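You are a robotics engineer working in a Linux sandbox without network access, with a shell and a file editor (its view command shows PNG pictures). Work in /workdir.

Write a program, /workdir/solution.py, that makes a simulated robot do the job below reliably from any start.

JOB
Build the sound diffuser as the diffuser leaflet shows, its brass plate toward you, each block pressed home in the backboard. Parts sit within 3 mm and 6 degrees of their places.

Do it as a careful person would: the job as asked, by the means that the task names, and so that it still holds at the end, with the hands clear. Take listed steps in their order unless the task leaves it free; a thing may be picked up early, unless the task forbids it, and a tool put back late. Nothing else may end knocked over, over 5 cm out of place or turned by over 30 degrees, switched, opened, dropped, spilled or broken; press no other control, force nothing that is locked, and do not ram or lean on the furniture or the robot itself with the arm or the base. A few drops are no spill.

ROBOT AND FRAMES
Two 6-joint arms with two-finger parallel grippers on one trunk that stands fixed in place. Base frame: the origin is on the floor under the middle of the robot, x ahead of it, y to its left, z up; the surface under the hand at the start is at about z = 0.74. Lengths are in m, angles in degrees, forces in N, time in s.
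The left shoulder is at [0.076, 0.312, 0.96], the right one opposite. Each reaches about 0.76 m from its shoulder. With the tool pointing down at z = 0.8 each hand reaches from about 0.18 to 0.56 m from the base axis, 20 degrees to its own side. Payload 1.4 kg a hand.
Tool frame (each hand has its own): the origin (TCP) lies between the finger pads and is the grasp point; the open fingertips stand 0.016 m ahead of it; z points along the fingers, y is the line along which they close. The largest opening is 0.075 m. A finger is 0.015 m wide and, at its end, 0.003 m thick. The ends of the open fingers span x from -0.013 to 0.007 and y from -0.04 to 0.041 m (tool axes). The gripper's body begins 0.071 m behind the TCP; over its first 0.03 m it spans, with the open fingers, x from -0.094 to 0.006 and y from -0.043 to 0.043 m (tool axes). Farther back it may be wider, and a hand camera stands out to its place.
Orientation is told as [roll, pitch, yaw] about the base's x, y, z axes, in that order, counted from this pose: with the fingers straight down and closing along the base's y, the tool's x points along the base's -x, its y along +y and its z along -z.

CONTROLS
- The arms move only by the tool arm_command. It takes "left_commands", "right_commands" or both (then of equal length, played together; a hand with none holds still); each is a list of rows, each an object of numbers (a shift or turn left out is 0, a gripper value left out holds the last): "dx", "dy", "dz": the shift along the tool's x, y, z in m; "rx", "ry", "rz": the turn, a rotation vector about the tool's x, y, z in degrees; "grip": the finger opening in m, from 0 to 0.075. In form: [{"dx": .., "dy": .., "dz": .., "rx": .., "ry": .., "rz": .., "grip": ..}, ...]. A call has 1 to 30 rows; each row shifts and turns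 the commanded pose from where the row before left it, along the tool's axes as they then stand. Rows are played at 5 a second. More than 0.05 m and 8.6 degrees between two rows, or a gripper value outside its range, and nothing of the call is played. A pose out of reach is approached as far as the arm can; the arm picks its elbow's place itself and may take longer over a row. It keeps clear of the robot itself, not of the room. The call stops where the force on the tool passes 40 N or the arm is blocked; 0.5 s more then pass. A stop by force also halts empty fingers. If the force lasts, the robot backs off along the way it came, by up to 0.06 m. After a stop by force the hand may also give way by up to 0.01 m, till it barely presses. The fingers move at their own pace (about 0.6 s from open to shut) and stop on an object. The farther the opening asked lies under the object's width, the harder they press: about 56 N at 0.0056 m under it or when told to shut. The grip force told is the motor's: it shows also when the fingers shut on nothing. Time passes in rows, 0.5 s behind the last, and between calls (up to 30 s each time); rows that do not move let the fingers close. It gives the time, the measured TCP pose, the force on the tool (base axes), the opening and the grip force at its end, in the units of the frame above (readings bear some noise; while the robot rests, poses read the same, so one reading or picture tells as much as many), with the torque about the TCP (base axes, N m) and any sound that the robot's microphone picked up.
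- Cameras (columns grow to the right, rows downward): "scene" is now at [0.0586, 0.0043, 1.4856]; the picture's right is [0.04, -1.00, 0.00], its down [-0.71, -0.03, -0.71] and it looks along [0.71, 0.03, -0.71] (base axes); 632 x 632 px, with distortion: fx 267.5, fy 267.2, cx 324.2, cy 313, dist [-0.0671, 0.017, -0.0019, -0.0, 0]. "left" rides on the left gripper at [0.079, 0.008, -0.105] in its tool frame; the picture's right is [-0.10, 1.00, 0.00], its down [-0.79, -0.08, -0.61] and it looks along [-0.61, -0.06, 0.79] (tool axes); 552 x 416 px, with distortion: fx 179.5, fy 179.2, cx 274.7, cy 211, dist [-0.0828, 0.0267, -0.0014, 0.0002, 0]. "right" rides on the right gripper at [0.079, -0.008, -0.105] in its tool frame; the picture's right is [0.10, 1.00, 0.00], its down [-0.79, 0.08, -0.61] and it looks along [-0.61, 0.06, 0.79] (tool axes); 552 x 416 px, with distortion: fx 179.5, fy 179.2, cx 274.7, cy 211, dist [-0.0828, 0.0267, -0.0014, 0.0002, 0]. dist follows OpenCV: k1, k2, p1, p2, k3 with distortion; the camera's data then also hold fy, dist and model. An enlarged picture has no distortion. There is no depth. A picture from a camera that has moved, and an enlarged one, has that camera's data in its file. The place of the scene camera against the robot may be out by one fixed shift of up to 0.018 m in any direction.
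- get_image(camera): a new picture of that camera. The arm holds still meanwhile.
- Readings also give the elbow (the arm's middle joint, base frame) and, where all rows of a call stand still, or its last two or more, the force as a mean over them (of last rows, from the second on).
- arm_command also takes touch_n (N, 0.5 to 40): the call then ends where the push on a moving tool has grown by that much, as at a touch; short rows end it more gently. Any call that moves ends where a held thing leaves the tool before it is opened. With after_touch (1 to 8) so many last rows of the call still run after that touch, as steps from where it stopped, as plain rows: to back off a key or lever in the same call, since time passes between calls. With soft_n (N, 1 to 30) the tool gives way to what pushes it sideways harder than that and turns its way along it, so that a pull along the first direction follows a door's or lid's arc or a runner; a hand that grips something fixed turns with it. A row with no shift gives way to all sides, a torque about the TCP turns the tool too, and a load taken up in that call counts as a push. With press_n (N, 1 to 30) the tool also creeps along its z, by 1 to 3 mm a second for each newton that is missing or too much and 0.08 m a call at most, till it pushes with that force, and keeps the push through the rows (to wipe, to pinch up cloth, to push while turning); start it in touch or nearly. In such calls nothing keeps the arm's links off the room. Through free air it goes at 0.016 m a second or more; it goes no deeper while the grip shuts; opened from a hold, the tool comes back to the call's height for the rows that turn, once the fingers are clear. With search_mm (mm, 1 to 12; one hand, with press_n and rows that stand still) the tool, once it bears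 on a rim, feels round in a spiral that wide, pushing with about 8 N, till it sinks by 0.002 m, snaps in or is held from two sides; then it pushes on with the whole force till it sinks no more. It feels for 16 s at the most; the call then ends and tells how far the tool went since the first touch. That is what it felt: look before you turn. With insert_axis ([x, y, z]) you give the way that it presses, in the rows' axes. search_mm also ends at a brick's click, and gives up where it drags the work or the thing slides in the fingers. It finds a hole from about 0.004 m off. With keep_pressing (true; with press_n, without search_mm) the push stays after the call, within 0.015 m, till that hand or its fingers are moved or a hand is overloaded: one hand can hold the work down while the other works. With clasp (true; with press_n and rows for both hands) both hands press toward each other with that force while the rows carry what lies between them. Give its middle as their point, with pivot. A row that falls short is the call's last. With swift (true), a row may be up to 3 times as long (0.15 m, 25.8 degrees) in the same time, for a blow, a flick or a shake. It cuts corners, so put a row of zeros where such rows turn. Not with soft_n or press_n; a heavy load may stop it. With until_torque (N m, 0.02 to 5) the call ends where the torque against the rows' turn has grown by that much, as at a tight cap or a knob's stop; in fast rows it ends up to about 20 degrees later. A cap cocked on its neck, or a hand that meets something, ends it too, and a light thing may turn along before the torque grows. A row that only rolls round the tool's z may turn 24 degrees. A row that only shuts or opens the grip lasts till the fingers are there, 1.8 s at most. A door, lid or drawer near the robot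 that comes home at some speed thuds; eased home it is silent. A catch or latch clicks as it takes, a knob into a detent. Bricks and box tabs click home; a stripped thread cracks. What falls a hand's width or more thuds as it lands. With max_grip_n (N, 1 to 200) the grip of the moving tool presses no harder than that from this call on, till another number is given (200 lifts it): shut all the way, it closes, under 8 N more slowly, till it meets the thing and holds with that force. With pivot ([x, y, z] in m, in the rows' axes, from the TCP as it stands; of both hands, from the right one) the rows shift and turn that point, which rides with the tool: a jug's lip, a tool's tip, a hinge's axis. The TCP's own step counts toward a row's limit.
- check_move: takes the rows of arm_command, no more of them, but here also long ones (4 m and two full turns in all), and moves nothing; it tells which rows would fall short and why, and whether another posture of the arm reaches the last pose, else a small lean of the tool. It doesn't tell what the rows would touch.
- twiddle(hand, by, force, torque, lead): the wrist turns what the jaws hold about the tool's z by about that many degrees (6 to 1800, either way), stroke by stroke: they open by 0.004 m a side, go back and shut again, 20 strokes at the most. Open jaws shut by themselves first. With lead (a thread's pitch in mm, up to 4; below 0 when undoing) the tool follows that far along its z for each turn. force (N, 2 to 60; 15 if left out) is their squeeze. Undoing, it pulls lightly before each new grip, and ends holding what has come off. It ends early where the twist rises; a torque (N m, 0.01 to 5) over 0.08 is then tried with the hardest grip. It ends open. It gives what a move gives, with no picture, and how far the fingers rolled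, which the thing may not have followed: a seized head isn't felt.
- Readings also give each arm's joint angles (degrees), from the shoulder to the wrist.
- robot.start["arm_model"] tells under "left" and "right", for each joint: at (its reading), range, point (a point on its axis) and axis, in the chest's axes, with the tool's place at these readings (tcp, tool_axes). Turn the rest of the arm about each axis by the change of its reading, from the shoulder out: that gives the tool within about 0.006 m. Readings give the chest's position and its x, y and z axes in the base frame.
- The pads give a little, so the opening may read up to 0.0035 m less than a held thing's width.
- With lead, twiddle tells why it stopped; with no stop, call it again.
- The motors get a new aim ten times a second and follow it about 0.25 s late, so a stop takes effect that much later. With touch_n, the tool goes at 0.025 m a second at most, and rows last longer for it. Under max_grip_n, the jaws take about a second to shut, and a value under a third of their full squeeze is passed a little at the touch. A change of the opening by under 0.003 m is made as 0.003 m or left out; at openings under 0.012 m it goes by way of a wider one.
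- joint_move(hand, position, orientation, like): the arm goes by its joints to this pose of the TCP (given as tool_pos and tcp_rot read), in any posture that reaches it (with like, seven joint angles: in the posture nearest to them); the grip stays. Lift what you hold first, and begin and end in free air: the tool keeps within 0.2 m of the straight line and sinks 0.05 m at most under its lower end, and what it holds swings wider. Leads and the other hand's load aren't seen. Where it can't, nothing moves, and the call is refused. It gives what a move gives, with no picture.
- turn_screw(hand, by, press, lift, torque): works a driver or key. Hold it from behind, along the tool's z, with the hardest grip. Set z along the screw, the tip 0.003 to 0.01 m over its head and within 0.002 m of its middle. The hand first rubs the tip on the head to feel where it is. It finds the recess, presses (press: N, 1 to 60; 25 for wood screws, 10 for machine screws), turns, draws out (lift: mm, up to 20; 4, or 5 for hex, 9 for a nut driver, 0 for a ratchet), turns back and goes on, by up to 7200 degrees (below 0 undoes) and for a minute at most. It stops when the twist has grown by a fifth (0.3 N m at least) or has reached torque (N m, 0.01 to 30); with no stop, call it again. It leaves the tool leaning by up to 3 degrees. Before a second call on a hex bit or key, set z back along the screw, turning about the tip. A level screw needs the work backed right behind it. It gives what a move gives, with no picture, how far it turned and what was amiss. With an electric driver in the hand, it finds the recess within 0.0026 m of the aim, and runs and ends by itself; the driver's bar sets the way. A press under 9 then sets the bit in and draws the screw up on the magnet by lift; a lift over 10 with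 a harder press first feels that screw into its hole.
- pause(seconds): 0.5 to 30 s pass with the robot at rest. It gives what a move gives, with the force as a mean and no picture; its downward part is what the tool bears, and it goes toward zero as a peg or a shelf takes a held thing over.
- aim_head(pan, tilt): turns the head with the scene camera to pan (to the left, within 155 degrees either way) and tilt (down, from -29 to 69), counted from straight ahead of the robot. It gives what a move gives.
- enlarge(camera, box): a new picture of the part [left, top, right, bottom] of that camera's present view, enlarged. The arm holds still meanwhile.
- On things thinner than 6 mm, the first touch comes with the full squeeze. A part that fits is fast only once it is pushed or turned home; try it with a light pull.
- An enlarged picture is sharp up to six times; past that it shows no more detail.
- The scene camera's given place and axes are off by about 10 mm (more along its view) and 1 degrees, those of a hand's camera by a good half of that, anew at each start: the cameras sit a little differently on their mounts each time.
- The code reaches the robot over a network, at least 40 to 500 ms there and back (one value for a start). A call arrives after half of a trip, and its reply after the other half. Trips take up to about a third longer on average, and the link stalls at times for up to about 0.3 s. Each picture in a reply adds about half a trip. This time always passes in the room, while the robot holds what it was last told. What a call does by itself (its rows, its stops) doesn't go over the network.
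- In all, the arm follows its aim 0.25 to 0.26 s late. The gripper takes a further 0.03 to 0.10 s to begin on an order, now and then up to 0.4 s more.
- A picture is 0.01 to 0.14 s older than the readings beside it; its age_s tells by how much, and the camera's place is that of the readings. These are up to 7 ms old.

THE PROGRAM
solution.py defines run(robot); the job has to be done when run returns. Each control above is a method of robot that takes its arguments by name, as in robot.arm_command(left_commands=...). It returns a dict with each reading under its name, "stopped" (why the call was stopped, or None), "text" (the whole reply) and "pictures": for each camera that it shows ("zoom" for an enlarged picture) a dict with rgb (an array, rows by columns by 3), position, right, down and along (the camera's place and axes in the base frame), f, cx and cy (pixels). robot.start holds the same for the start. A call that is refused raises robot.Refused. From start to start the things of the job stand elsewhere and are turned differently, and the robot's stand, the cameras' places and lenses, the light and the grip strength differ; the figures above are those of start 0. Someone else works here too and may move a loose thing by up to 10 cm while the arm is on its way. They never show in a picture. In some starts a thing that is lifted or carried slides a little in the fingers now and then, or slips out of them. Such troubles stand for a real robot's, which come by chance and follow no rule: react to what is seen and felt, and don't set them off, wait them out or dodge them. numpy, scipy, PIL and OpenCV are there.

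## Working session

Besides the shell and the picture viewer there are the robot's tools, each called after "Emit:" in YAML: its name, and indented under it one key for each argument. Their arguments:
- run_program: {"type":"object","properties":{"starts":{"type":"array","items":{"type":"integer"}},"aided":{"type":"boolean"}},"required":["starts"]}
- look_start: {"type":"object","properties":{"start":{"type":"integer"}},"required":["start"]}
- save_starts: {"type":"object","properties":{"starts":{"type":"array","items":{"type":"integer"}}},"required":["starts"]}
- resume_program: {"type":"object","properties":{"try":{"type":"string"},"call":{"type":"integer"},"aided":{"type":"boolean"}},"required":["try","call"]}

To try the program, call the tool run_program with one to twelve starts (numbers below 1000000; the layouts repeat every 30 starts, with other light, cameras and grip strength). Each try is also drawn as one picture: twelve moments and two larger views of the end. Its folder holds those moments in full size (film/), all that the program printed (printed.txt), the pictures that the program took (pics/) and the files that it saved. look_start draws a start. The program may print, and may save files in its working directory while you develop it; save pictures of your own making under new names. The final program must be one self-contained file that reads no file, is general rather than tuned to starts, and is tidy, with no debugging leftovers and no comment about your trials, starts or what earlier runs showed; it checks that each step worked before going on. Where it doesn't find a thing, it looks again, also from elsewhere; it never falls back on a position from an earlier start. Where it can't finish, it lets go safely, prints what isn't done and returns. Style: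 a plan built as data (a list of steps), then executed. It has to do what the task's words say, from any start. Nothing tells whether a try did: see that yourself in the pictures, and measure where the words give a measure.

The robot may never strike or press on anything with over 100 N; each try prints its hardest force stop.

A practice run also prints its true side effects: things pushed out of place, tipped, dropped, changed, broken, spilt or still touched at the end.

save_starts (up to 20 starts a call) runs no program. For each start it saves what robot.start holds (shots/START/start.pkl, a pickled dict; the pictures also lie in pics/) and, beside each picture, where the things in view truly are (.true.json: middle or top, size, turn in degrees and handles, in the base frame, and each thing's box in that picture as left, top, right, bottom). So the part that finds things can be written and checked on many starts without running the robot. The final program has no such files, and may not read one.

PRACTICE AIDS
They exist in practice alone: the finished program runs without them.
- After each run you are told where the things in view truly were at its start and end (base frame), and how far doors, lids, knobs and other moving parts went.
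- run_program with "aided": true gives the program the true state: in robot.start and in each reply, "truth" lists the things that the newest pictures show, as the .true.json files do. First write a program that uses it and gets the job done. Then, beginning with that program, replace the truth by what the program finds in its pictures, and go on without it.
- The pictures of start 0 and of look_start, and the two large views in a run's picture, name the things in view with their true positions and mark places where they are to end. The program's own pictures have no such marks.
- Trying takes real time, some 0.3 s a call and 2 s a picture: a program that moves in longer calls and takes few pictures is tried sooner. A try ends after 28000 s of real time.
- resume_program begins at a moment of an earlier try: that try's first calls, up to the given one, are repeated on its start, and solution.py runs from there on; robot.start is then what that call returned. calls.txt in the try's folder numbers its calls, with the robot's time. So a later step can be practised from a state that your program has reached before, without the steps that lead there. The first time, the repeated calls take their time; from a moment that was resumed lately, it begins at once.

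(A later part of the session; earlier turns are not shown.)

Emit:
run_program:
  starts: [153,154,155,156,157,158,159,160,161,162,163,164]

```text
start 153: the program ran to its end; ended at 531 s after 377 calls; force stops 0; side effects: none; picture: runs/047_start153/film.png
truly, at the start (base frame, m): short block middle [0.45, 0.22, 0.768], turned -93.0 degrees; tall block middle [0.61, -0.29, 0.793], turned -93.0 degrees; medium block middle [0.53, -0.215, 0.781], turned -91.0 degrees; tall block middle [0.51, 0.295, 0.793], turned -90.0 degrees; short block middle [0.45, -0.215, 0.768], turned -89.0 degrees; medium block middle [0.45, 0.145, 0.781], turned -83.0 degrees; extra tall block middle [0.53, 0.22, 0.806], turned -86.0 degrees; short block middle [0.53, 0.145, 0.768], turned -88.0 degrees; extra tall block middle [0.51, -0.365, 0.806], turned -83.0 degrees; tall block middle [0.45, -0.29, 0.793], turned -94.0 degrees; short block middle [0.61, 0.145, 0.768], turned -95.0 degrees; extra tall block middle [0.61, 0.22, 0.806], turned -88.0 degrees; medium block middle [0.61, -0.215, 0.781], turned -96.0 degrees; tall block middle [0.53, -0.29, 0.793], turned -97.0 degrees; diffuser backboard middle [0.52, -0.035, 0.761], turned -90.0 degrees; diffuser tray middle [0.56, -0.035, 0.751], turned -90.0 degrees
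truly, at the end (base frame, m): short block middle [0.519, -0.077, 0.779], turned -89.0 degrees; tall block middle [0.476, 0.007, 0.804], turned -90.0 degrees; medium block middle [0.477, -0.035, 0.791], turned -90.0 degrees; tall block middle [0.56, 0.05, 0.804], turned -90.0 degrees; short block middle [0.477, -0.119, 0.779], turned -90.0 degrees; medium block middle [0.518, 0.049, 0.791], turned -90.0 degrees; extra tall block middle [0.561, -0.034, 0.816], turned -89.0 degrees; short block middle [0.476, 0.049, 0.779], turned -90.0 degrees; extra tall block middle [0.519, -0.119, 0.816], turned -90.0 degrees; tall block middle [0.477, -0.077, 0.804], turned -90.0 degrees; short block middle [0.56, 0.008, 0.779], turned -89.0 degrees; extra tall block middle [0.518, 0.007, 0.816], turned -89.0 degrees; medium block middle [0.561, -0.076, 0.791], turned -90.0 degrees; tall block middle [0.561, -0.118, 0.804], turned -90.0 degrees; reel deck zero button middle [0.258, 0.625, 0.894], slid to -0.0 (shut 0.0, open 0.002); reel deck stop button middle [0.216, 0.625, 0.894], slid to -0.0 (shut 0.0, open 0.002)
truly, parts that move: reel deck zero button slides from 0 (shut) to 2 (open) mm: -0 at the start, -0 to -0 on the way, -0 at the end; reel deck stop button slides from 0 (shut) to 2 (open) mm: -0 at the start, -0 to -0 on the way, -0 at the end
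Seat the extra tall block of row 2, column 5: the extra tall block has slipped out of the right hand
The diffuser is built.

start 154: the program ran to its end; ended at 544 s after 381 calls; force stops 0; side effects: none; picture: runs/047_start154/film.png
truly, at the start (base frame, m): short block middle [0.45, 0.22, 0.768], turned -93.0 degrees; tall block middle [0.61, -0.29, 0.793], turned -93.0 degrees; medium block middle [0.53, -0.215, 0.781], turned -91.0 degrees; tall block middle [0.51, 0.295, 0.793], turned -90.0 degrees; short block middle [0.45, -0.215, 0.768], turned -89.0 degrees; medium block middle [0.45, 0.145, 0.781], turned -83.0 degrees; extra tall block middle [0.53, 0.22, 0.806], turned -86.0 degrees; short block middle [0.53, 0.145, 0.768], turned -88.0 degrees; extra tall block middle [0.51, -0.365, 0.806], turned -83.0 degrees; tall block middle [0.45, -0.29, 0.793], turned -94.0 degrees; short block middle [0.61, 0.145, 0.768], turned -95.0 degrees; extra tall block middle [0.61, 0.22, 0.806], turned -88.0 degrees; medium block middle [0.61, -0.215, 0.781], turned -96.0 degrees; tall block middle [0.53, -0.29, 0.793], turned -97.0 degrees; reel deck zero button middle [0.258, 0.625, 0.894], slid to -0.0 (shut 0.0, open 0.002); reel deck stop button middle [0.216, 0.625, 0.894], slid to -0.0 (shut 0.0, open 0.002)
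truly, at the end (base frame, m): short block middle [0.516, -0.077, 0.779], turned -90.0 degrees; tall block middle [0.558, -0.119, 0.804], turned -91.0 degrees; medium block middle [0.475, -0.035, 0.791], turned -91.0 degrees; tall block middle [0.559, 0.049, 0.804], turned -90.0 degrees; short block middle [0.474, -0.119, 0.779], turned -90.0 degrees; medium block middle [0.517, 0.049, 0.791], turned -91.0 degrees; extra tall block middle [0.559, -0.035, 0.816], turned -90.0 degrees; short block middle [0.475, 0.049, 0.779], turned -90.0 degrees; extra tall block middle [0.516, -0.119, 0.816], turned -91.0 degrees; tall block middle [0.474, -0.077, 0.804], turned -91.0 degrees; extra tall block middle [0.517, 0.007, 0.816], turned -89.0 degrees; medium block middle [0.558, -0.077, 0.791], turned -91.0 degrees; tall block middle [0.475, 0.007, 0.804], turned -91.0 degrees; reel deck zero button middle [0.258, 0.625, 0.894], slid to -0.0 (shut 0.0, open 0.002); reel deck stop button middle [0.216, 0.625, 0.894], slid to -0.0 (shut 0.0, open 0.002); reel deck play button middle [0.174, 0.625, 0.894], slid to -0.0 (shut 0.0, open 0.002)
truly, parts that move: reel deck zero button slides from 0 (shut) to 2 (open) mm: -0 at the start, -0 to -0 on the way, -0 at the end; reel deck stop button slides from 0 (shut) to 2 (open) mm: -0 at the start, -0 to -0 on the way, -0 at the end; reel deck play button slides from 0 (shut) to 2 (open) mm: -0 at the start, -0 to -0 on the way, -0 at the end
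The diffuser is built.

start 155: the program ran to its end; ended at 615 s after 420 calls; force stops 0; side effects: none; picture: runs/047_start155/film.png
truly, at the start (base frame, m): short block middle [0.45, 0.22, 0.768], turned -93.0 degrees; tall block middle [0.61, -0.29, 0.793], turned -93.0 degrees; medium block middle [0.53, -0.215, 0.781], turned -91.0 degrees; tall block middle [0.51, 0.295, 0.793], turned -90.0 degrees; short block middle [0.45, -0.215, 0.768], turned -89.0 degrees; medium block middle [0.45, 0.145, 0.781], turned -83.0 degrees; extra tall block middle [0.53, 0.22, 0.806], turned -86.0 degrees; short block middle [0.53, 0.145, 0.768], turned -88.0 degrees; extra tall block middle [0.51, -0.365, 0.806], turned -83.0 degrees; tall block middle [0.45, -0.29, 0.793], turned -94.0 degrees; short block middle [0.61, 0.145, 0.768], turned -95.0 degrees; extra tall block middle [0.61, 0.22, 0.806], turned -88.0 degrees; medium block middle [0.61, -0.215, 0.781], turned -96.0 degrees; tall block middle [0.53, -0.29, 0.793], turned -97.0 degrees; diffuser backboard middle [0.52, -0.035, 0.761], turned -90.0 degrees; diffuser tray middle [0.56, -0.035, 0.751], turned -90.0 degrees
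truly, at the end (base frame, m): short block middle [0.518, -0.077, 0.779], turned -90.0 degrees; tall block middle [0.476, 0.007, 0.804], turned -90.0 degrees; medium block middle [0.476, -0.035, 0.791], turned -90.0 degrees; tall block middle [0.56, 0.049, 0.804], turned -90.0 degrees; short block middle [0.476, -0.119, 0.779], turned -90.0 degrees; medium block middle [0.518, 0.049, 0.791], turned 180.0 degrees; extra tall block middle [0.56, -0.035, 0.816], turned -89.0 degrees; short block middle [0.56, 0.007, 0.779], turned -89.0 degrees; extra tall block middle [0.518, -0.119, 0.816], turned -90.0 degrees; tall block middle [0.476, -0.077, 0.804], turned -91.0 degrees; short block middle [0.476, 0.049, 0.779], turned -90.0 degrees; extra tall block middle [0.518, 0.007, 0.816], turned -89.0 degrees; medium block middle [0.56, -0.077, 0.791], turned -90.0 degrees; tall block middle [0.56, -0.119, 0.804], turned -90.0 degrees; reel deck zero button middle [0.258, 0.625, 0.894], slid to -0.0 (shut 0.0, open 0.002); reel deck stop button middle [0.216, 0.625, 0.894], slid to -0.0 (shut 0.0, open 0.002)
truly, parts that move: reel deck zero button slides from 0 (shut) to 2 (open) mm: -0 at the start, -0 to -0 on the way, -0 at the end; reel deck stop button slides from 0 (shut) to 2 (open) mm: -0 at the start, -0 to -0 on the way, -0 at the end
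Seat the medium block of row 2, column 1: the medium block has slipped out of the left hand
Seat the tall block of row 3, column 2: the tall block has slipped out of the right hand
The diffuser is built.

start 156: the program ran to its end; ended at 601 s after 408 calls; force stops 0; side effects: none; picture: runs/047_start156/film.png
truly, at the start (base frame, m): short block middle [0.45, 0.22, 0.768], turned -93.0 degrees; tall block middle [0.61, -0.29, 0.793], turned -93.0 degrees; medium block middle [0.53, -0.215, 0.781], turned -91.0 degrees; tall block middle [0.51, 0.295, 0.793], turned -90.0 degrees; short block middle [0.45, -0.215, 0.768], turned -89.0 degrees; medium block middle [0.45, 0.145, 0.781], turned -83.0 degrees; extra tall block middle [0.53, 0.22, 0.806], turned -86.0 degrees; short block middle [0.53, 0.145, 0.768], turned -88.0 degrees; extra tall block middle [0.51, -0.365, 0.806], turned -83.0 degrees; tall block middle [0.45, -0.29, 0.793], turned -94.0 degrees; short block middle [0.61, 0.145, 0.768], turned -95.0 degrees; extra tall block middle [0.61, 0.22, 0.806], turned -88.0 degrees; medium block middle [0.61, -0.215, 0.781], turned -96.0 degrees; tall block middle [0.53, -0.29, 0.793], turned -97.0 degrees; reel deck zero button middle [0.258, 0.625, 0.894], slid to -0.0 (shut 0.0, open 0.002); reel deck stop button middle [0.216, 0.625, 0.894], slid to -0.0 (shut 0.0, open 0.002)
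truly, at the end (base frame, m): short block middle [0.519, -0.077, 0.779], turned -89.0 degrees; tall block middle [0.477, -0.077, 0.804], turned -90.0 degrees; medium block middle [0.477, -0.035, 0.791], turned -90.0 degrees; tall block middle [0.561, 0.05, 0.804], turned -90.0 degrees; short block middle [0.477, -0.119, 0.779], turned -90.0 degrees; medium block middle [0.519, 0.049, 0.791], turned -90.0 degrees; extra tall block middle [0.561, -0.034, 0.816], turned -89.0 degrees; short block middle [0.477, 0.049, 0.779], turned -90.0 degrees; extra tall block middle [0.519, -0.119, 0.816], turned -90.0 degrees; tall block middle [0.561, -0.118, 0.804], turned -90.0 degrees; extra tall block middle [0.519, 0.007, 0.816], turned -89.0 degrees; medium block middle [0.561, -0.076, 0.791], turned -90.0 degrees; tall block middle [0.477, 0.007, 0.804], turned -90.0 degrees; reel deck zero button middle [0.258, 0.625, 0.894], slid to -0.0 (shut 0.0, open 0.002); reel deck stop button middle [0.216, 0.625, 0.894], slid to -0.0 (shut 0.0, open 0.002); reel deck play button middle [0.174, 0.625, 0.894], slid to -0.0 (shut 0.0, open 0.002)
truly, parts that move: reel deck zero button slides from 0 (shut) to 2 (open) mm: -0 at the start, -0 to -0 on the way, -0 at the end; reel deck stop button slides from 0 (shut) to 2 (open) mm: -0 at the start, -0 to -0 on the way, -0 at the end; reel deck play button slides from 0 (shut) to 2 (open) mm: -0 at the start, -0 to -0 on the way, -0 at the end
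The diffuser is built.

start 157: the program ran to its end; ended at 675 s after 438 calls; force stops 0; side effects: none; picture: runs/047_start157/film.png
truly, at the start (base frame, m): short block middle [0.45, 0.22, 0.768], turned -93.0 degrees; tall block middle [0.61, -0.29, 0.793], turned -93.0 degrees; medium block middle [0.53, -0.215, 0.781], turned -91.0 degrees; tall block middle [0.51, 0.295, 0.793], turned -90.0 degrees; short block middle [0.45, -0.215, 0.768], turned -89.0 degrees; medium block middle [0.45, 0.145, 0.781], turned -83.0 degrees; extra tall block middle [0.53, 0.22, 0.806], turned -86.0 degrees; short block middle [0.53, 0.145, 0.768], turned -88.0 degrees; extra tall block middle [0.51, -0.365, 0.806], turned -83.0 degrees; tall block middle [0.45, -0.29, 0.793], turned -94.0 degrees; short block middle [0.61, 0.145, 0.768], turned -95.0 degrees; extra tall block middle [0.61, 0.22, 0.806], turned -88.0 degrees; medium block middle [0.61, -0.215, 0.781], turned -96.0 degrees; tall block middle [0.53, -0.29, 0.793], turned -97.0 degrees; reel deck zero button middle [0.258, 0.625, 0.894], slid to -0.0 (shut 0.0, open 0.002); reel deck stop button middle [0.216, 0.625, 0.894], slid to -0.0 (shut 0.0, open 0.002)
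truly, at the end (base frame, m): short block middle [0.479, 0.049, 0.779], turned -90.0 degrees; tall block middle [0.479, 0.007, 0.804], turned -90.0 degrees; medium block middle [0.479, -0.035, 0.791], turned -90.0 degrees; tall block middle [0.563, 0.049, 0.804], turned -90.0 degrees; short block middle [0.478, -0.119, 0.779], turned -91.0 degrees; medium block middle [0.521, 0.049, 0.791], turned -90.0 degrees; extra tall block middle [0.521, 0.007, 0.816], turned -89.0 degrees; short block middle [0.521, -0.077, 0.779], turned -89.0 degrees; extra tall block middle [0.52, -0.119, 0.816], turned -90.0 degrees; tall block middle [0.479, -0.077, 0.804], turned -91.0 degrees; extra tall block middle [0.563, -0.035, 0.816], turned -90.0 degrees; medium block middle [0.563, -0.077, 0.791], turned -91.0 degrees; tall block middle [0.562, -0.119, 0.804], turned -90.0 degrees; reel deck zero button middle [0.258, 0.625, 0.894], slid to -0.0 (shut 0.0, open 0.002); reel deck stop button middle [0.216, 0.625, 0.894], slid to -0.0 (shut 0.0, open 0.002); reel deck play button middle [0.174, 0.625, 0.894], slid to -0.0 (shut 0.0, open 0.002)
truly, parts that move: reel deck zero button slides from 0 (shut) to 2 (open) mm: -0 at the start, -0 to -0 on the way, -0 at the end; reel deck stop button slides from 0 (shut) to 2 (open) mm: -0 at the start, -0 to -0 on the way, -0 at the end; reel deck play button slides from 0 (shut) to 2 (open) mm: -0 at the start, -0 to -0 on the way, -0 at the end
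Seat the medium block of row 1, column 4: the medium block has slipped out of the right hand
Seat the medium block of row 1, column 4: the medium block has slipped out of the right hand
The diffuser is built.

start 158: the program ran to its end; ended at 615 s after 372 calls; force stops 0; side effects: none; picture: runs/047_start158/film.png
truly, at the start (base frame, m): short block middle [0.45, 0.22, 0.768], turned -93.0 degrees; tall block middle [0.61, -0.29, 0.793], turned -93.0 degrees; medium block middle [0.53, -0.215, 0.781], turned -91.0 degrees; tall block middle [0.51, 0.295, 0.793], turned -90.0 degrees; short block middle [0.45, -0.215, 0.768], turned -89.0 degrees; medium block middle [0.45, 0.145, 0.781], turned -83.0 degrees; extra tall block middle [0.53, 0.22, 0.806], turned -86.0 degrees; short block middle [0.53, 0.145, 0.768], turned -88.0 degrees; extra tall block middle [0.51, -0.365, 0.806], turned -83.0 degrees; tall block middle [0.45, -0.29, 0.793], turned -94.0 degrees; short block middle [0.61, 0.145, 0.768], turned -95.0 degrees; extra tall block middle [0.61, 0.22, 0.806], turned -88.0 degrees; medium block middle [0.61, -0.215, 0.781], turned -96.0 degrees; tall block middle [0.53, -0.29, 0.793], turned -97.0 degrees; reel deck zero button middle [0.258, 0.625, 0.894], slid to -0.0 (shut 0.0, open 0.002); reel deck stop button middle [0.216, 0.625, 0.894], slid to -0.0 (shut 0.0, open 0.002)
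truly, at the end (base frame, m): short block middle [0.518, -0.076, 0.779], turned -89.0 degrees; tall block middle [0.476, -0.077, 0.804], turned -90.0 degrees; medium block middle [0.476, -0.035, 0.791], turned -90.0 degrees; tall block middle [0.56, 0.05, 0.804], turned -90.0 degrees; short block middle [0.477, -0.119, 0.779], turned -90.0 degrees; medium block middle [0.518, 0.05, 0.791], turned -89.0 degrees; extra tall block middle [0.56, -0.034, 0.816], turned -89.0 degrees; short block middle [0.476, 0.049, 0.779], turned -89.0 degrees; extra tall block middle [0.519, -0.118, 0.816], turned -90.0 degrees; tall block middle [0.561, -0.118, 0.804], turned -90.0 degrees; short block middle [0.56, 0.008, 0.779], turned -89.0 degrees; extra tall block middle [0.518, 0.008, 0.816], turned -89.0 degrees; medium block middle [0.56, -0.076, 0.791], turned -90.0 degrees; tall block middle [0.476, 0.007, 0.804], turned -90.0 degrees; reel deck zero button middle [0.258, 0.625, 0.894], slid to -0.0 (shut 0.0, open 0.002); reel deck stop button middle [0.216, 0.625, 0.894], slid to -0.0 (shut 0.0, open 0.002)
truly, parts that move: reel deck zero button slides from 0 (shut) to 2 (open) mm: -0 at the start, -0 to -0 on the way, -0 at the end; reel deck stop button slides from 0 (shut) to 2 (open) mm: -0 at the start, -0 to -0 on the way, -0 at the end
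The diffuser is built.

start 159: the program ran to its end; ended at 521 s after 375 calls; force stops 0; side effects: none; picture: runs/047_start159/film.png
truly, at the start (base frame, m): short block middle [0.45, 0.22, 0.768], turned -93.0 degrees; tall block middle [0.61, -0.29, 0.793], turned -93.0 degrees; medium block middle [0.53, -0.215, 0.781], turned -91.0 degrees; tall block middle [0.51, 0.295, 0.793], turned -90.0 degrees; short block middle [0.45, -0.215, 0.768], turned -89.0 degrees; medium block middle [0.45, 0.145, 0.781], turned -83.0 degrees; extra tall block middle [0.53, 0.22, 0.806], turned -86.0 degrees; short block middle [0.53, 0.145, 0.768], turned -88.0 degrees; extra tall block middle [0.51, -0.365, 0.806], turned -83.0 degrees; tall block middle [0.45, -0.29, 0.793], turned -94.0 degrees; short block middle [0.61, 0.145, 0.768], turned -95.0 degrees; extra tall block middle [0.61, 0.22, 0.806], turned -88.0 degrees; medium block middle [0.61, -0.215, 0.781], turned -96.0 degrees; tall block middle [0.53, -0.29, 0.793], turned -97.0 degrees; diffuser backboard middle [0.52, -0.035, 0.761], turned -90.0 degrees; diffuser tray middle [0.56, -0.035, 0.751], turned -90.0 degrees
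truly, at the end (base frame, m): short block middle [0.56, 0.008, 0.779], turned -90.0 degrees; tall block middle [0.476, -0.077, 0.804], turned -90.0 degrees; medium block middle [0.476, -0.035, 0.791], turned -90.0 degrees; tall block middle [0.56, 0.05, 0.804], turned -90.0 degrees; short block middle [0.476, -0.119, 0.779], turned -90.0 degrees; medium block middle [0.518, 0.05, 0.791], turned -90.0 degrees; extra tall block middle [0.518, 0.008, 0.816], turned -89.0 degrees; short block middle [0.476, 0.049, 0.779], turned -90.0 degrees; extra tall block middle [0.518, -0.118, 0.816], turned -90.0 degrees; tall block middle [0.476, 0.007, 0.804], turned -90.0 degrees; short block middle [0.518, -0.076, 0.779], turned -89.0 degrees; extra tall block middle [0.56, -0.034, 0.816], turned -89.0 degrees; medium block middle [0.56, -0.076, 0.791], turned -90.0 degrees; tall block middle [0.56, -0.118, 0.804], turned -90.0 degrees; reel deck zero button middle [0.258, 0.625, 0.894], slid to -0.0 (shut 0.0, open 0.002); reel deck stop button middle [0.216, 0.625, 0.894], slid to -0.0 (shut 0.0, open 0.002)
truly, parts that move: reel deck zero button slides from 0 (shut) to 2 (open) mm: -0 at the start, -0 to -0 on the way, -0 at the end; reel deck stop button slides from 0 (shut) to 2 (open) mm: -0 at the start, -0 to -0 on the way, -0 at the end
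The diffuser is built.

start 160: the program ran to its end; ended at 624 s after 359 calls; force stops 0; side effects: none; picture: runs/047_start160/film.png
truly, at the start (base frame, m): short block middle [0.45, 0.22, 0.768], turned -93.0 degrees; tall block middle [0.61, -0.29, 0.793], turned -93.0 degrees; medium block middle [0.53, -0.215, 0.781], turned -91.0 degrees; tall block middle [0.51, 0.295, 0.793], turned -90.0 degrees; short block middle [0.45, -0.215, 0.768], turned -89.0 degrees; medium block middle [0.45, 0.145, 0.781], turned -83.0 degrees; extra tall block middle [0.53, 0.22, 0.806], turned -86.0 degrees; short block middle [0.53, 0.145, 0.768], turned -88.0 degrees; extra tall block middle [0.51, -0.365, 0.806], turned -83.0 degrees; tall block middle [0.45, -0.29, 0.793], turned -94.0 degrees; short block middle [0.61, 0.145, 0.768], turned -95.0 degrees; extra tall block middle [0.61, 0.22, 0.806], turned -88.0 degrees; medium block middle [0.61, -0.215, 0.781], turned -96.0 degrees; tall block middle [0.53, -0.29, 0.793], turned -97.0 degrees; reel deck zero button middle [0.258, 0.625, 0.894], slid to -0.0 (shut 0.0, open 0.002); reel deck stop button middle [0.216, 0.625, 0.894], slid to -0.0 (shut 0.0, open 0.002)
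truly, at the end (base frame, m): short block middle [0.476, 0.049, 0.779], turned -91.0 degrees; tall block middle [0.475, -0.077, 0.804], turned -91.0 degrees; medium block middle [0.476, -0.035, 0.791], turned -91.0 degrees; tall block middle [0.56, 0.049, 0.804], turned -91.0 degrees; short block middle [0.475, -0.119, 0.779], turned -90.0 degrees; medium block middle [0.518, 0.049, 0.791], turned -91.0 degrees; extra tall block middle [0.518, 0.007, 0.816], turned -90.0 degrees; short block middle [0.517, -0.077, 0.779], turned -90.0 degrees; extra tall block middle [0.517, -0.119, 0.816], turned -90.0 degrees; tall block middle [0.559, -0.119, 0.804], turned -91.0 degrees; extra tall block middle [0.56, -0.035, 0.816], turned -90.0 degrees; medium block middle [0.559, -0.077, 0.791], turned -91.0 degrees; tall block middle [0.476, 0.007, 0.804], turned -91.0 degrees; reel deck zero button middle [0.258, 0.625, 0.894], slid to -0.0 (shut 0.0, open 0.002); reel deck stop button middle [0.216, 0.625, 0.894], slid to -0.0 (shut 0.0, open 0.002); reel deck play button middle [0.174, 0.625, 0.894], slid to -0.0 (shut 0.0, open 0.002)
truly, parts that move: reel deck zero button slides from 0 (shut) to 2 (open) mm: -0 at the start, -0 to -0 on the way, -0 at the end; reel deck stop button slides from 0 (shut) to 2 (open) mm: -0 at the start, -0 to -0 on the way, -0 at the end; reel deck play button slides from 0 (shut) to 2 (open) mm: -0 at the start, -0 to -0 on the way, -0 at the end
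The diffuser is built.

start 161: the program ran to its end; ended at 547 s after 379 calls; force stops 0; side effects: none; picture: runs/047_start161/film.png
truly, at the start (base frame, m): short block middle [0.45, 0.22, 0.768], turned -93.0 degrees; tall block middle [0.61, -0.29, 0.793], turned -93.0 degrees; medium block middle [0.53, -0.215, 0.781], turned -91.0 degrees; tall block middle [0.51, 0.295, 0.793], turned -90.0 degrees; short block middle [0.45, -0.215, 0.768], turned -89.0 degrees; medium block middle [0.45, 0.145, 0.781], turned -83.0 degrees; extra tall block middle [0.53, 0.22, 0.806], turned -86.0 degrees; short block middle [0.53, 0.145, 0.768], turned -88.0 degrees; extra tall block middle [0.51, -0.365, 0.806], turned -83.0 degrees; tall block middle [0.45, -0.29, 0.793], turned -94.0 degrees; short block middle [0.61, 0.145, 0.768], turned -95.0 degrees; extra tall block middle [0.61, 0.22, 0.806], turned -88.0 degrees; medium block middle [0.61, -0.215, 0.781], turned -96.0 degrees; tall block middle [0.53, -0.29, 0.793], turned -97.0 degrees; reel deck zero button middle [0.258, 0.625, 0.894], slid to -0.0 (shut 0.0, open 0.002); reel deck stop button middle [0.216, 0.625, 0.894], slid to -0.0 (shut 0.0, open 0.002)
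truly, at the end (base frame, m): short block middle [0.519, -0.077, 0.779], turned -89.0 degrees; tall block middle [0.477, -0.077, 0.804], turned -90.0 degrees; medium block middle [0.477, -0.035, 0.791], turned -90.0 degrees; tall block middle [0.56, 0.049, 0.804], turned -90.0 degrees; short block middle [0.477, -0.119, 0.779], turned -90.0 degrees; medium block middle [0.518, 0.049, 0.791], turned -89.0 degrees; extra tall block middle [0.518, 0.007, 0.816], turned -89.0 degrees; short block middle [0.476, 0.049, 0.779], turned -89.0 degrees; extra tall block middle [0.519, -0.119, 0.816], turned -90.0 degrees; tall block middle [0.561, -0.119, 0.804], turned -90.0 degrees; extra tall block middle [0.561, -0.035, 0.816], turned -89.0 degrees; medium block middle [0.561, -0.077, 0.791], turned -90.0 degrees; tall block middle [0.476, 0.007, 0.804], turned -90.0 degrees; reel deck zero button middle [0.258, 0.625, 0.894], slid to -0.0 (shut 0.0, open 0.002); reel deck stop button middle [0.216, 0.625, 0.894], slid to -0.0 (shut 0.0, open 0.002); reel deck play button middle [0.174, 0.625, 0.894], slid to -0.0 (shut 0.0, open 0.002)
truly, parts that move: reel deck zero button slides from 0 (shut) to 2 (open) mm: -0 at the start, -0 to -0 on the way, -0 at the end; reel deck stop button slides from 0 (shut) to 2 (open) mm: -0 at the start, -0 to -0 on the way, -0 at the end; reel deck play button slides from 0 (shut) to 2 (open) mm: -0 at the start, -0 to -0 on the way, -0 at the end
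Seat the short block of row 3, column 5: the short block is not where it was
The diffuser is built.

start 162: the program ran to its end; ended at 660 s after 376 calls; force stops 0; side effects: none; picture: runs/047_start162/film.png
truly, at the start (base frame, m): short block middle [0.45, 0.22, 0.768], turned -93.0 degrees; tall block middle [0.61, -0.29, 0.793], turned -93.0 degrees; medium block middle [0.53, -0.215, 0.781], turned -91.0 degrees; tall block middle [0.51, 0.295, 0.793], turned -90.0 degrees; short block middle [0.45, -0.215, 0.768], turned -89.0 degrees; medium block middle [0.45, 0.145, 0.781], turned -83.0 degrees; extra tall block middle [0.53, 0.22, 0.806], turned -86.0 degrees; short block middle [0.53, 0.145, 0.768], turned -88.0 degrees; extra tall block middle [0.51, -0.365, 0.806], turned -83.0 degrees; tall block middle [0.45, -0.29, 0.793], turned -94.0 degrees; short block middle [0.61, 0.145, 0.768], turned -95.0 degrees; extra tall block middle [0.61, 0.22, 0.806], turned -88.0 degrees; medium block middle [0.61, -0.215, 0.781], turned -96.0 degrees; tall block middle [0.53, -0.29, 0.793], turned -97.0 degrees; reel deck zero button middle [0.258, 0.625, 0.894], slid to -0.0 (shut 0.0, open 0.002); reel deck stop button middle [0.216, 0.625, 0.894], slid to -0.0 (shut 0.0, open 0.002)
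truly, at the end (base frame, m): short block middle [0.518, -0.077, 0.779], turned -89.0 degrees; tall block middle [0.476, 0.007, 0.804], turned -90.0 degrees; medium block middle [0.476, -0.035, 0.791], turned -90.0 degrees; tall block middle [0.56, 0.048, 0.804], turned -90.0 degrees; short block middle [0.476, -0.119, 0.779], turned -90.0 degrees; medium block middle [0.518, 0.049, 0.791], turned -90.0 degrees; extra tall block middle [0.56, -0.036, 0.816], turned -89.0 degrees; short block middle [0.476, 0.049, 0.779], turned -90.0 degrees; extra tall block middle [0.518, -0.119, 0.816], turned -90.0 degrees; tall block middle [0.56, -0.12, 0.804], turned -90.0 degrees; extra tall block middle [0.518, 0.007, 0.816], turned -89.0 degrees; medium block middle [0.56, -0.078, 0.791], turned -90.0 degrees; tall block middle [0.476, -0.077, 0.804], turned -90.0 degrees; reel deck zero button middle [0.258, 0.625, 0.894], slid to -0.0 (shut 0.0, open 0.002); reel deck stop button middle [0.216, 0.625, 0.894], slid to -0.0 (shut 0.0, open 0.002); reel deck play button middle [0.174, 0.625, 0.894], slid to -0.0 (shut 0.0, open 0.002)
truly, parts that move: reel deck zero button slides from 0 (shut) to 2 (open) mm: -0 at the start, -0 to -0 on the way, -0 at the end; reel deck stop button slides from 0 (shut) to 2 (open) mm: -0 at the start, -0 to -0 on the way, -0 at the end; reel deck play button slides from 0 (shut) to 2 (open) mm: -0 at the start, -0 to -0 on the way, -0 at the end
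The diffuser is built.

start 163: the program ran to its end; ended at 745 s after 436 calls; force stops 0; side effects: none; picture: runs/047_start163/film.png
truly, at the start (base frame, m): short block middle [0.45, 0.22, 0.768], turned -93.0 degrees; tall block middle [0.61, -0.29, 0.793], turned -93.0 degrees; medium block middle [0.53, -0.215, 0.781], turned -91.0 degrees; tall block middle [0.51, 0.295, 0.793], turned -90.0 degrees; short block middle [0.45, -0.215, 0.768], turned -89.0 degrees; medium block middle [0.45, 0.145, 0.781], turned -83.0 degrees; extra tall block middle [0.53, 0.22, 0.806], turned -86.0 degrees; short block middle [0.53, 0.145, 0.768], turned -88.0 degrees; extra tall block middle [0.51, -0.365, 0.806], turned -83.0 degrees; tall block middle [0.45, -0.29, 0.793], turned -94.0 degrees; short block middle [0.61, 0.145, 0.768], turned -95.0 degrees; extra tall block middle [0.61, 0.22, 0.806], turned -88.0 degrees; medium block middle [0.61, -0.215, 0.781], turned -96.0 degrees; tall block middle [0.53, -0.29, 0.793], turned -97.0 degrees; diffuser backboard middle [0.52, -0.035, 0.761], turned -90.0 degrees; diffuser tray middle [0.56, -0.035, 0.751], turned -90.0 degrees
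truly, at the end (base frame, m): short block middle [0.519, -0.077, 0.779], turned -89.0 degrees; tall block middle [0.477, -0.077, 0.804], turned -90.0 degrees; medium block middle [0.476, -0.035, 0.791], turned -90.0 degrees; tall block middle [0.56, 0.05, 0.804], turned -89.0 degrees; short block middle [0.477, -0.119, 0.779], turned -90.0 degrees; medium block middle [0.518, 0.049, 0.791], turned 0.0 degrees; extra tall block middle [0.518, 0.007, 0.816], turned -89.0 degrees; short block middle [0.476, 0.049, 0.779], turned -89.0 degrees; extra tall block middle [0.519, -0.119, 0.816], turned -90.0 degrees; tall block middle [0.561, -0.118, 0.804], turned -90.0 degrees; short block middle [0.56, 0.008, 0.779], turned -89.0 degrees; extra tall block middle [0.56, -0.034, 0.816], turned -89.0 degrees; medium block middle [0.561, -0.076, 0.791], turned -90.0 degrees; tall block middle [0.476, 0.007, 0.804], turned -90.0 degrees; reel deck stop button middle [0.216, 0.625, 0.894], slid to -0.0 (shut 0.0, open 0.002); reel deck play button middle [0.174, 0.625, 0.894], slid to -0.0 (shut 0.0, open 0.002)
truly, parts that move: reel deck stop button slides from 0 (shut) to 2 (open) mm: -0 at the start, -0 to -0 on the way, -0 at the end; reel deck play button slides from 0 (shut) to 2 (open) mm: -0 at the start, -0 to -0 on the way, -0 at the end; reel deck zero button slides from 0 (shut) to 2 (open) mm: -0 at the start, -0 to -0 on the way, -0 at the end
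Seat the medium block of row 1, column 4: the medium block is not where it was
Seat the medium block of row 1, column 4: the medium block has slipped out of the right hand
Seat the medium block of row 2, column 1: the medium block has slipped out of the left hand
The diffuser is built.

start 164: the program ran to its end; ended at 717 s after 397 calls; force stops 0; side effects: none; picture: runs/047_start164/film.png
truly, at the start (base frame, m): short block middle [0.45, 0.22, 0.768], turned -93.0 degrees; tall block middle [0.61, -0.29, 0.793], turned -93.0 degrees; medium block middle [0.53, -0.215, 0.781], turned -91.0 degrees; tall block middle [0.51, 0.295, 0.793], turned -90.0 degrees; short block middle [0.45, -0.215, 0.768], turned -89.0 degrees; medium block middle [0.45, 0.145, 0.781], turned -83.0 degrees; extra tall block middle [0.53, 0.22, 0.806], turned -86.0 degrees; short block middle [0.53, 0.145, 0.768], turned -88.0 degrees; extra tall block middle [0.51, -0.365, 0.806], turned -83.0 degrees; tall block middle [0.45, -0.29, 0.793], turned -94.0 degrees; short block middle [0.61, 0.145, 0.768], turned -95.0 degrees; extra tall block middle [0.61, 0.22, 0.806], turned -88.0 degrees; medium block middle [0.61, -0.215, 0.781], turned -96.0 degrees; tall block middle [0.53, -0.29, 0.793], turned -97.0 degrees; diffuser backboard middle [0.52, -0.035, 0.761], turned -90.0 degrees; diffuser tray middle [0.56, -0.035, 0.751], turned -90.0 degrees
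truly, at the end (base frame, m): short block middle [0.477, -0.119, 0.779], turned -89.0 degrees; tall block middle [0.477, -0.077, 0.804], turned -91.0 degrees; medium block middle [0.477, -0.035, 0.791], turned -90.0 degrees; tall block middle [0.561, 0.049, 0.804], turned -90.0 degrees; short block middle [0.477, 0.049, 0.779], turned -91.0 degrees; medium block middle [0.519, 0.049, 0.791], turned -90.0 degrees; extra tall block middle [0.519, 0.007, 0.816], turned -89.0 degrees; short block middle [0.519, -0.077, 0.779], turned -89.0 degrees; extra tall block middle [0.519, -0.119, 0.816], turned -91.0 degrees; tall block middle [0.561, -0.119, 0.804], turned -91.0 degrees; short block middle [0.561, 0.007, 0.779], turned -90.0 degrees; extra tall block middle [0.561, -0.035, 0.816], turned -90.0 degrees; medium block middle [0.561, -0.077, 0.791], turned -90.0 degrees; tall block middle [0.477, 0.007, 0.804], turned -91.0 degrees; reel deck zero button middle [0.258, 0.625, 0.894], slid to -0.0 (shut 0.0, open 0.002); reel deck stop button middle [0.216, 0.625, 0.894], slid to -0.0 (shut 0.0, open 0.002)
truly, parts that move: reel deck zero button slides from 0 (shut) to 2 (open) mm: -0 at the start, -0 to -0 on the way, -0 at the end; reel deck stop button slides from 0 (shut) to 2 (open) mm: -0 at the start, -0 to -0 on the way, -0 at the end
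Seat the short block of row 3, column 1: the short block is not where it was
The diffuser is built.
```

```bash
cd /workdir && cmp solution.py dev/final_044.py && echo same && python -m py_compile solution.py && wc -l solution.py && ls runs | tail -14 && ls runs/047_start157
```

```text
same
2079 solution.py
046_start151
046_start152
047_start153
047_start154
047_start155
047_start156
047_start157
047_start158
047_start159
047_start160
047_start161
047_start162
047_start163
047_start164
calls.txt
film
film.png
pics
printed.txt
solution.py
```

View /workdir/runs/047_start157/film.png

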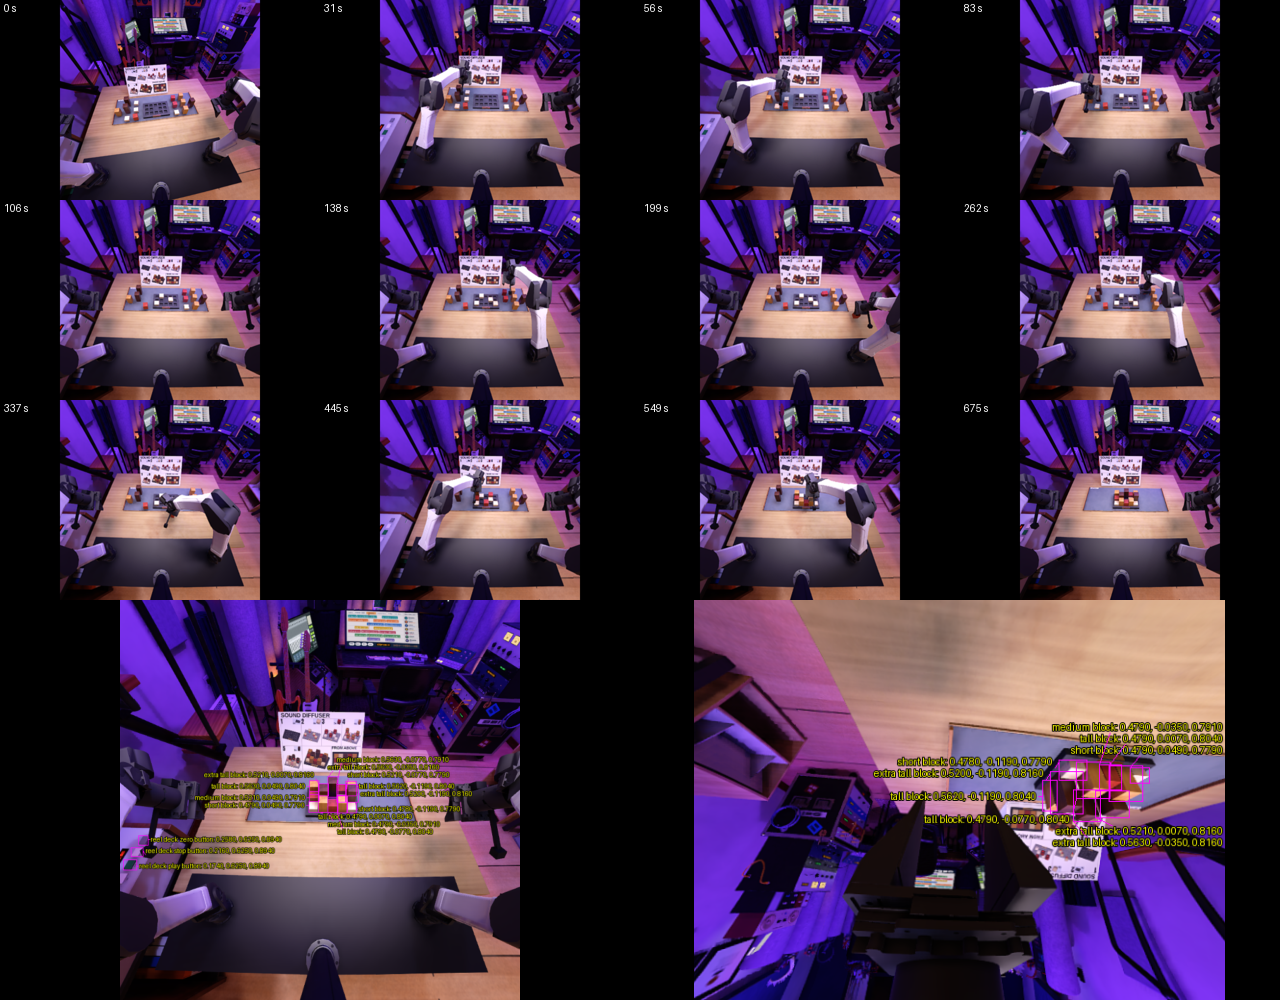

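```bash
cd /workdir && for s in 153 154 155 156 157 158 159 160 161 162 163 164; do cmp -s solution.py runs/047_start$s/solution.py && echo "== $s (same file)"; tail -n 4 runs/047_start$s/printed.txt; done
```

```text
== 153 (same file)
Seat the extra tall block of row 2, column 5: the extra tall block has slipped out of the right hand
The diffuser is built.
== 154 (same file)
The diffuser is built.
== 155 (same file)
Seat the medium block of row 2, column 1: the medium block has slipped out of the left hand
Seat the tall block of row 3, column 2: the tall block has slipped out of the right hand
The diffuser is built.
== 156 (same file)
The diffuser is built.
== 157 (same file)
Seat the medium block of row 1, column 4: the medium block has slipped out of the right hand
Seat the medium block of row 1, column 4: the medium block has slipped out of the right hand
The diffuser is built.
== 158 (same file)
The diffuser is built.
== 159 (same file)
The diffuser is built.
== 160 (same file)
The diffuser is built.
== 161 (same file)
Seat the short block of row 3, column 5: the short block is not where it was
The diffuser is built.
== 162 (same file)
The diffuser is built.
== 163 (same file)
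Seat the medium block of row 1, column 4: the medium block is not where it was
Seat the medium block of row 1, column 4: the medium block has slipped out of the right hand
Seat the medium block of row 2, column 1: the medium block has slipped out of the left hand
The diffuser is built.
== 164 (same file)
Seat the short block of row 3, column 1: the short block is not where it was
The diffuser is built.
```

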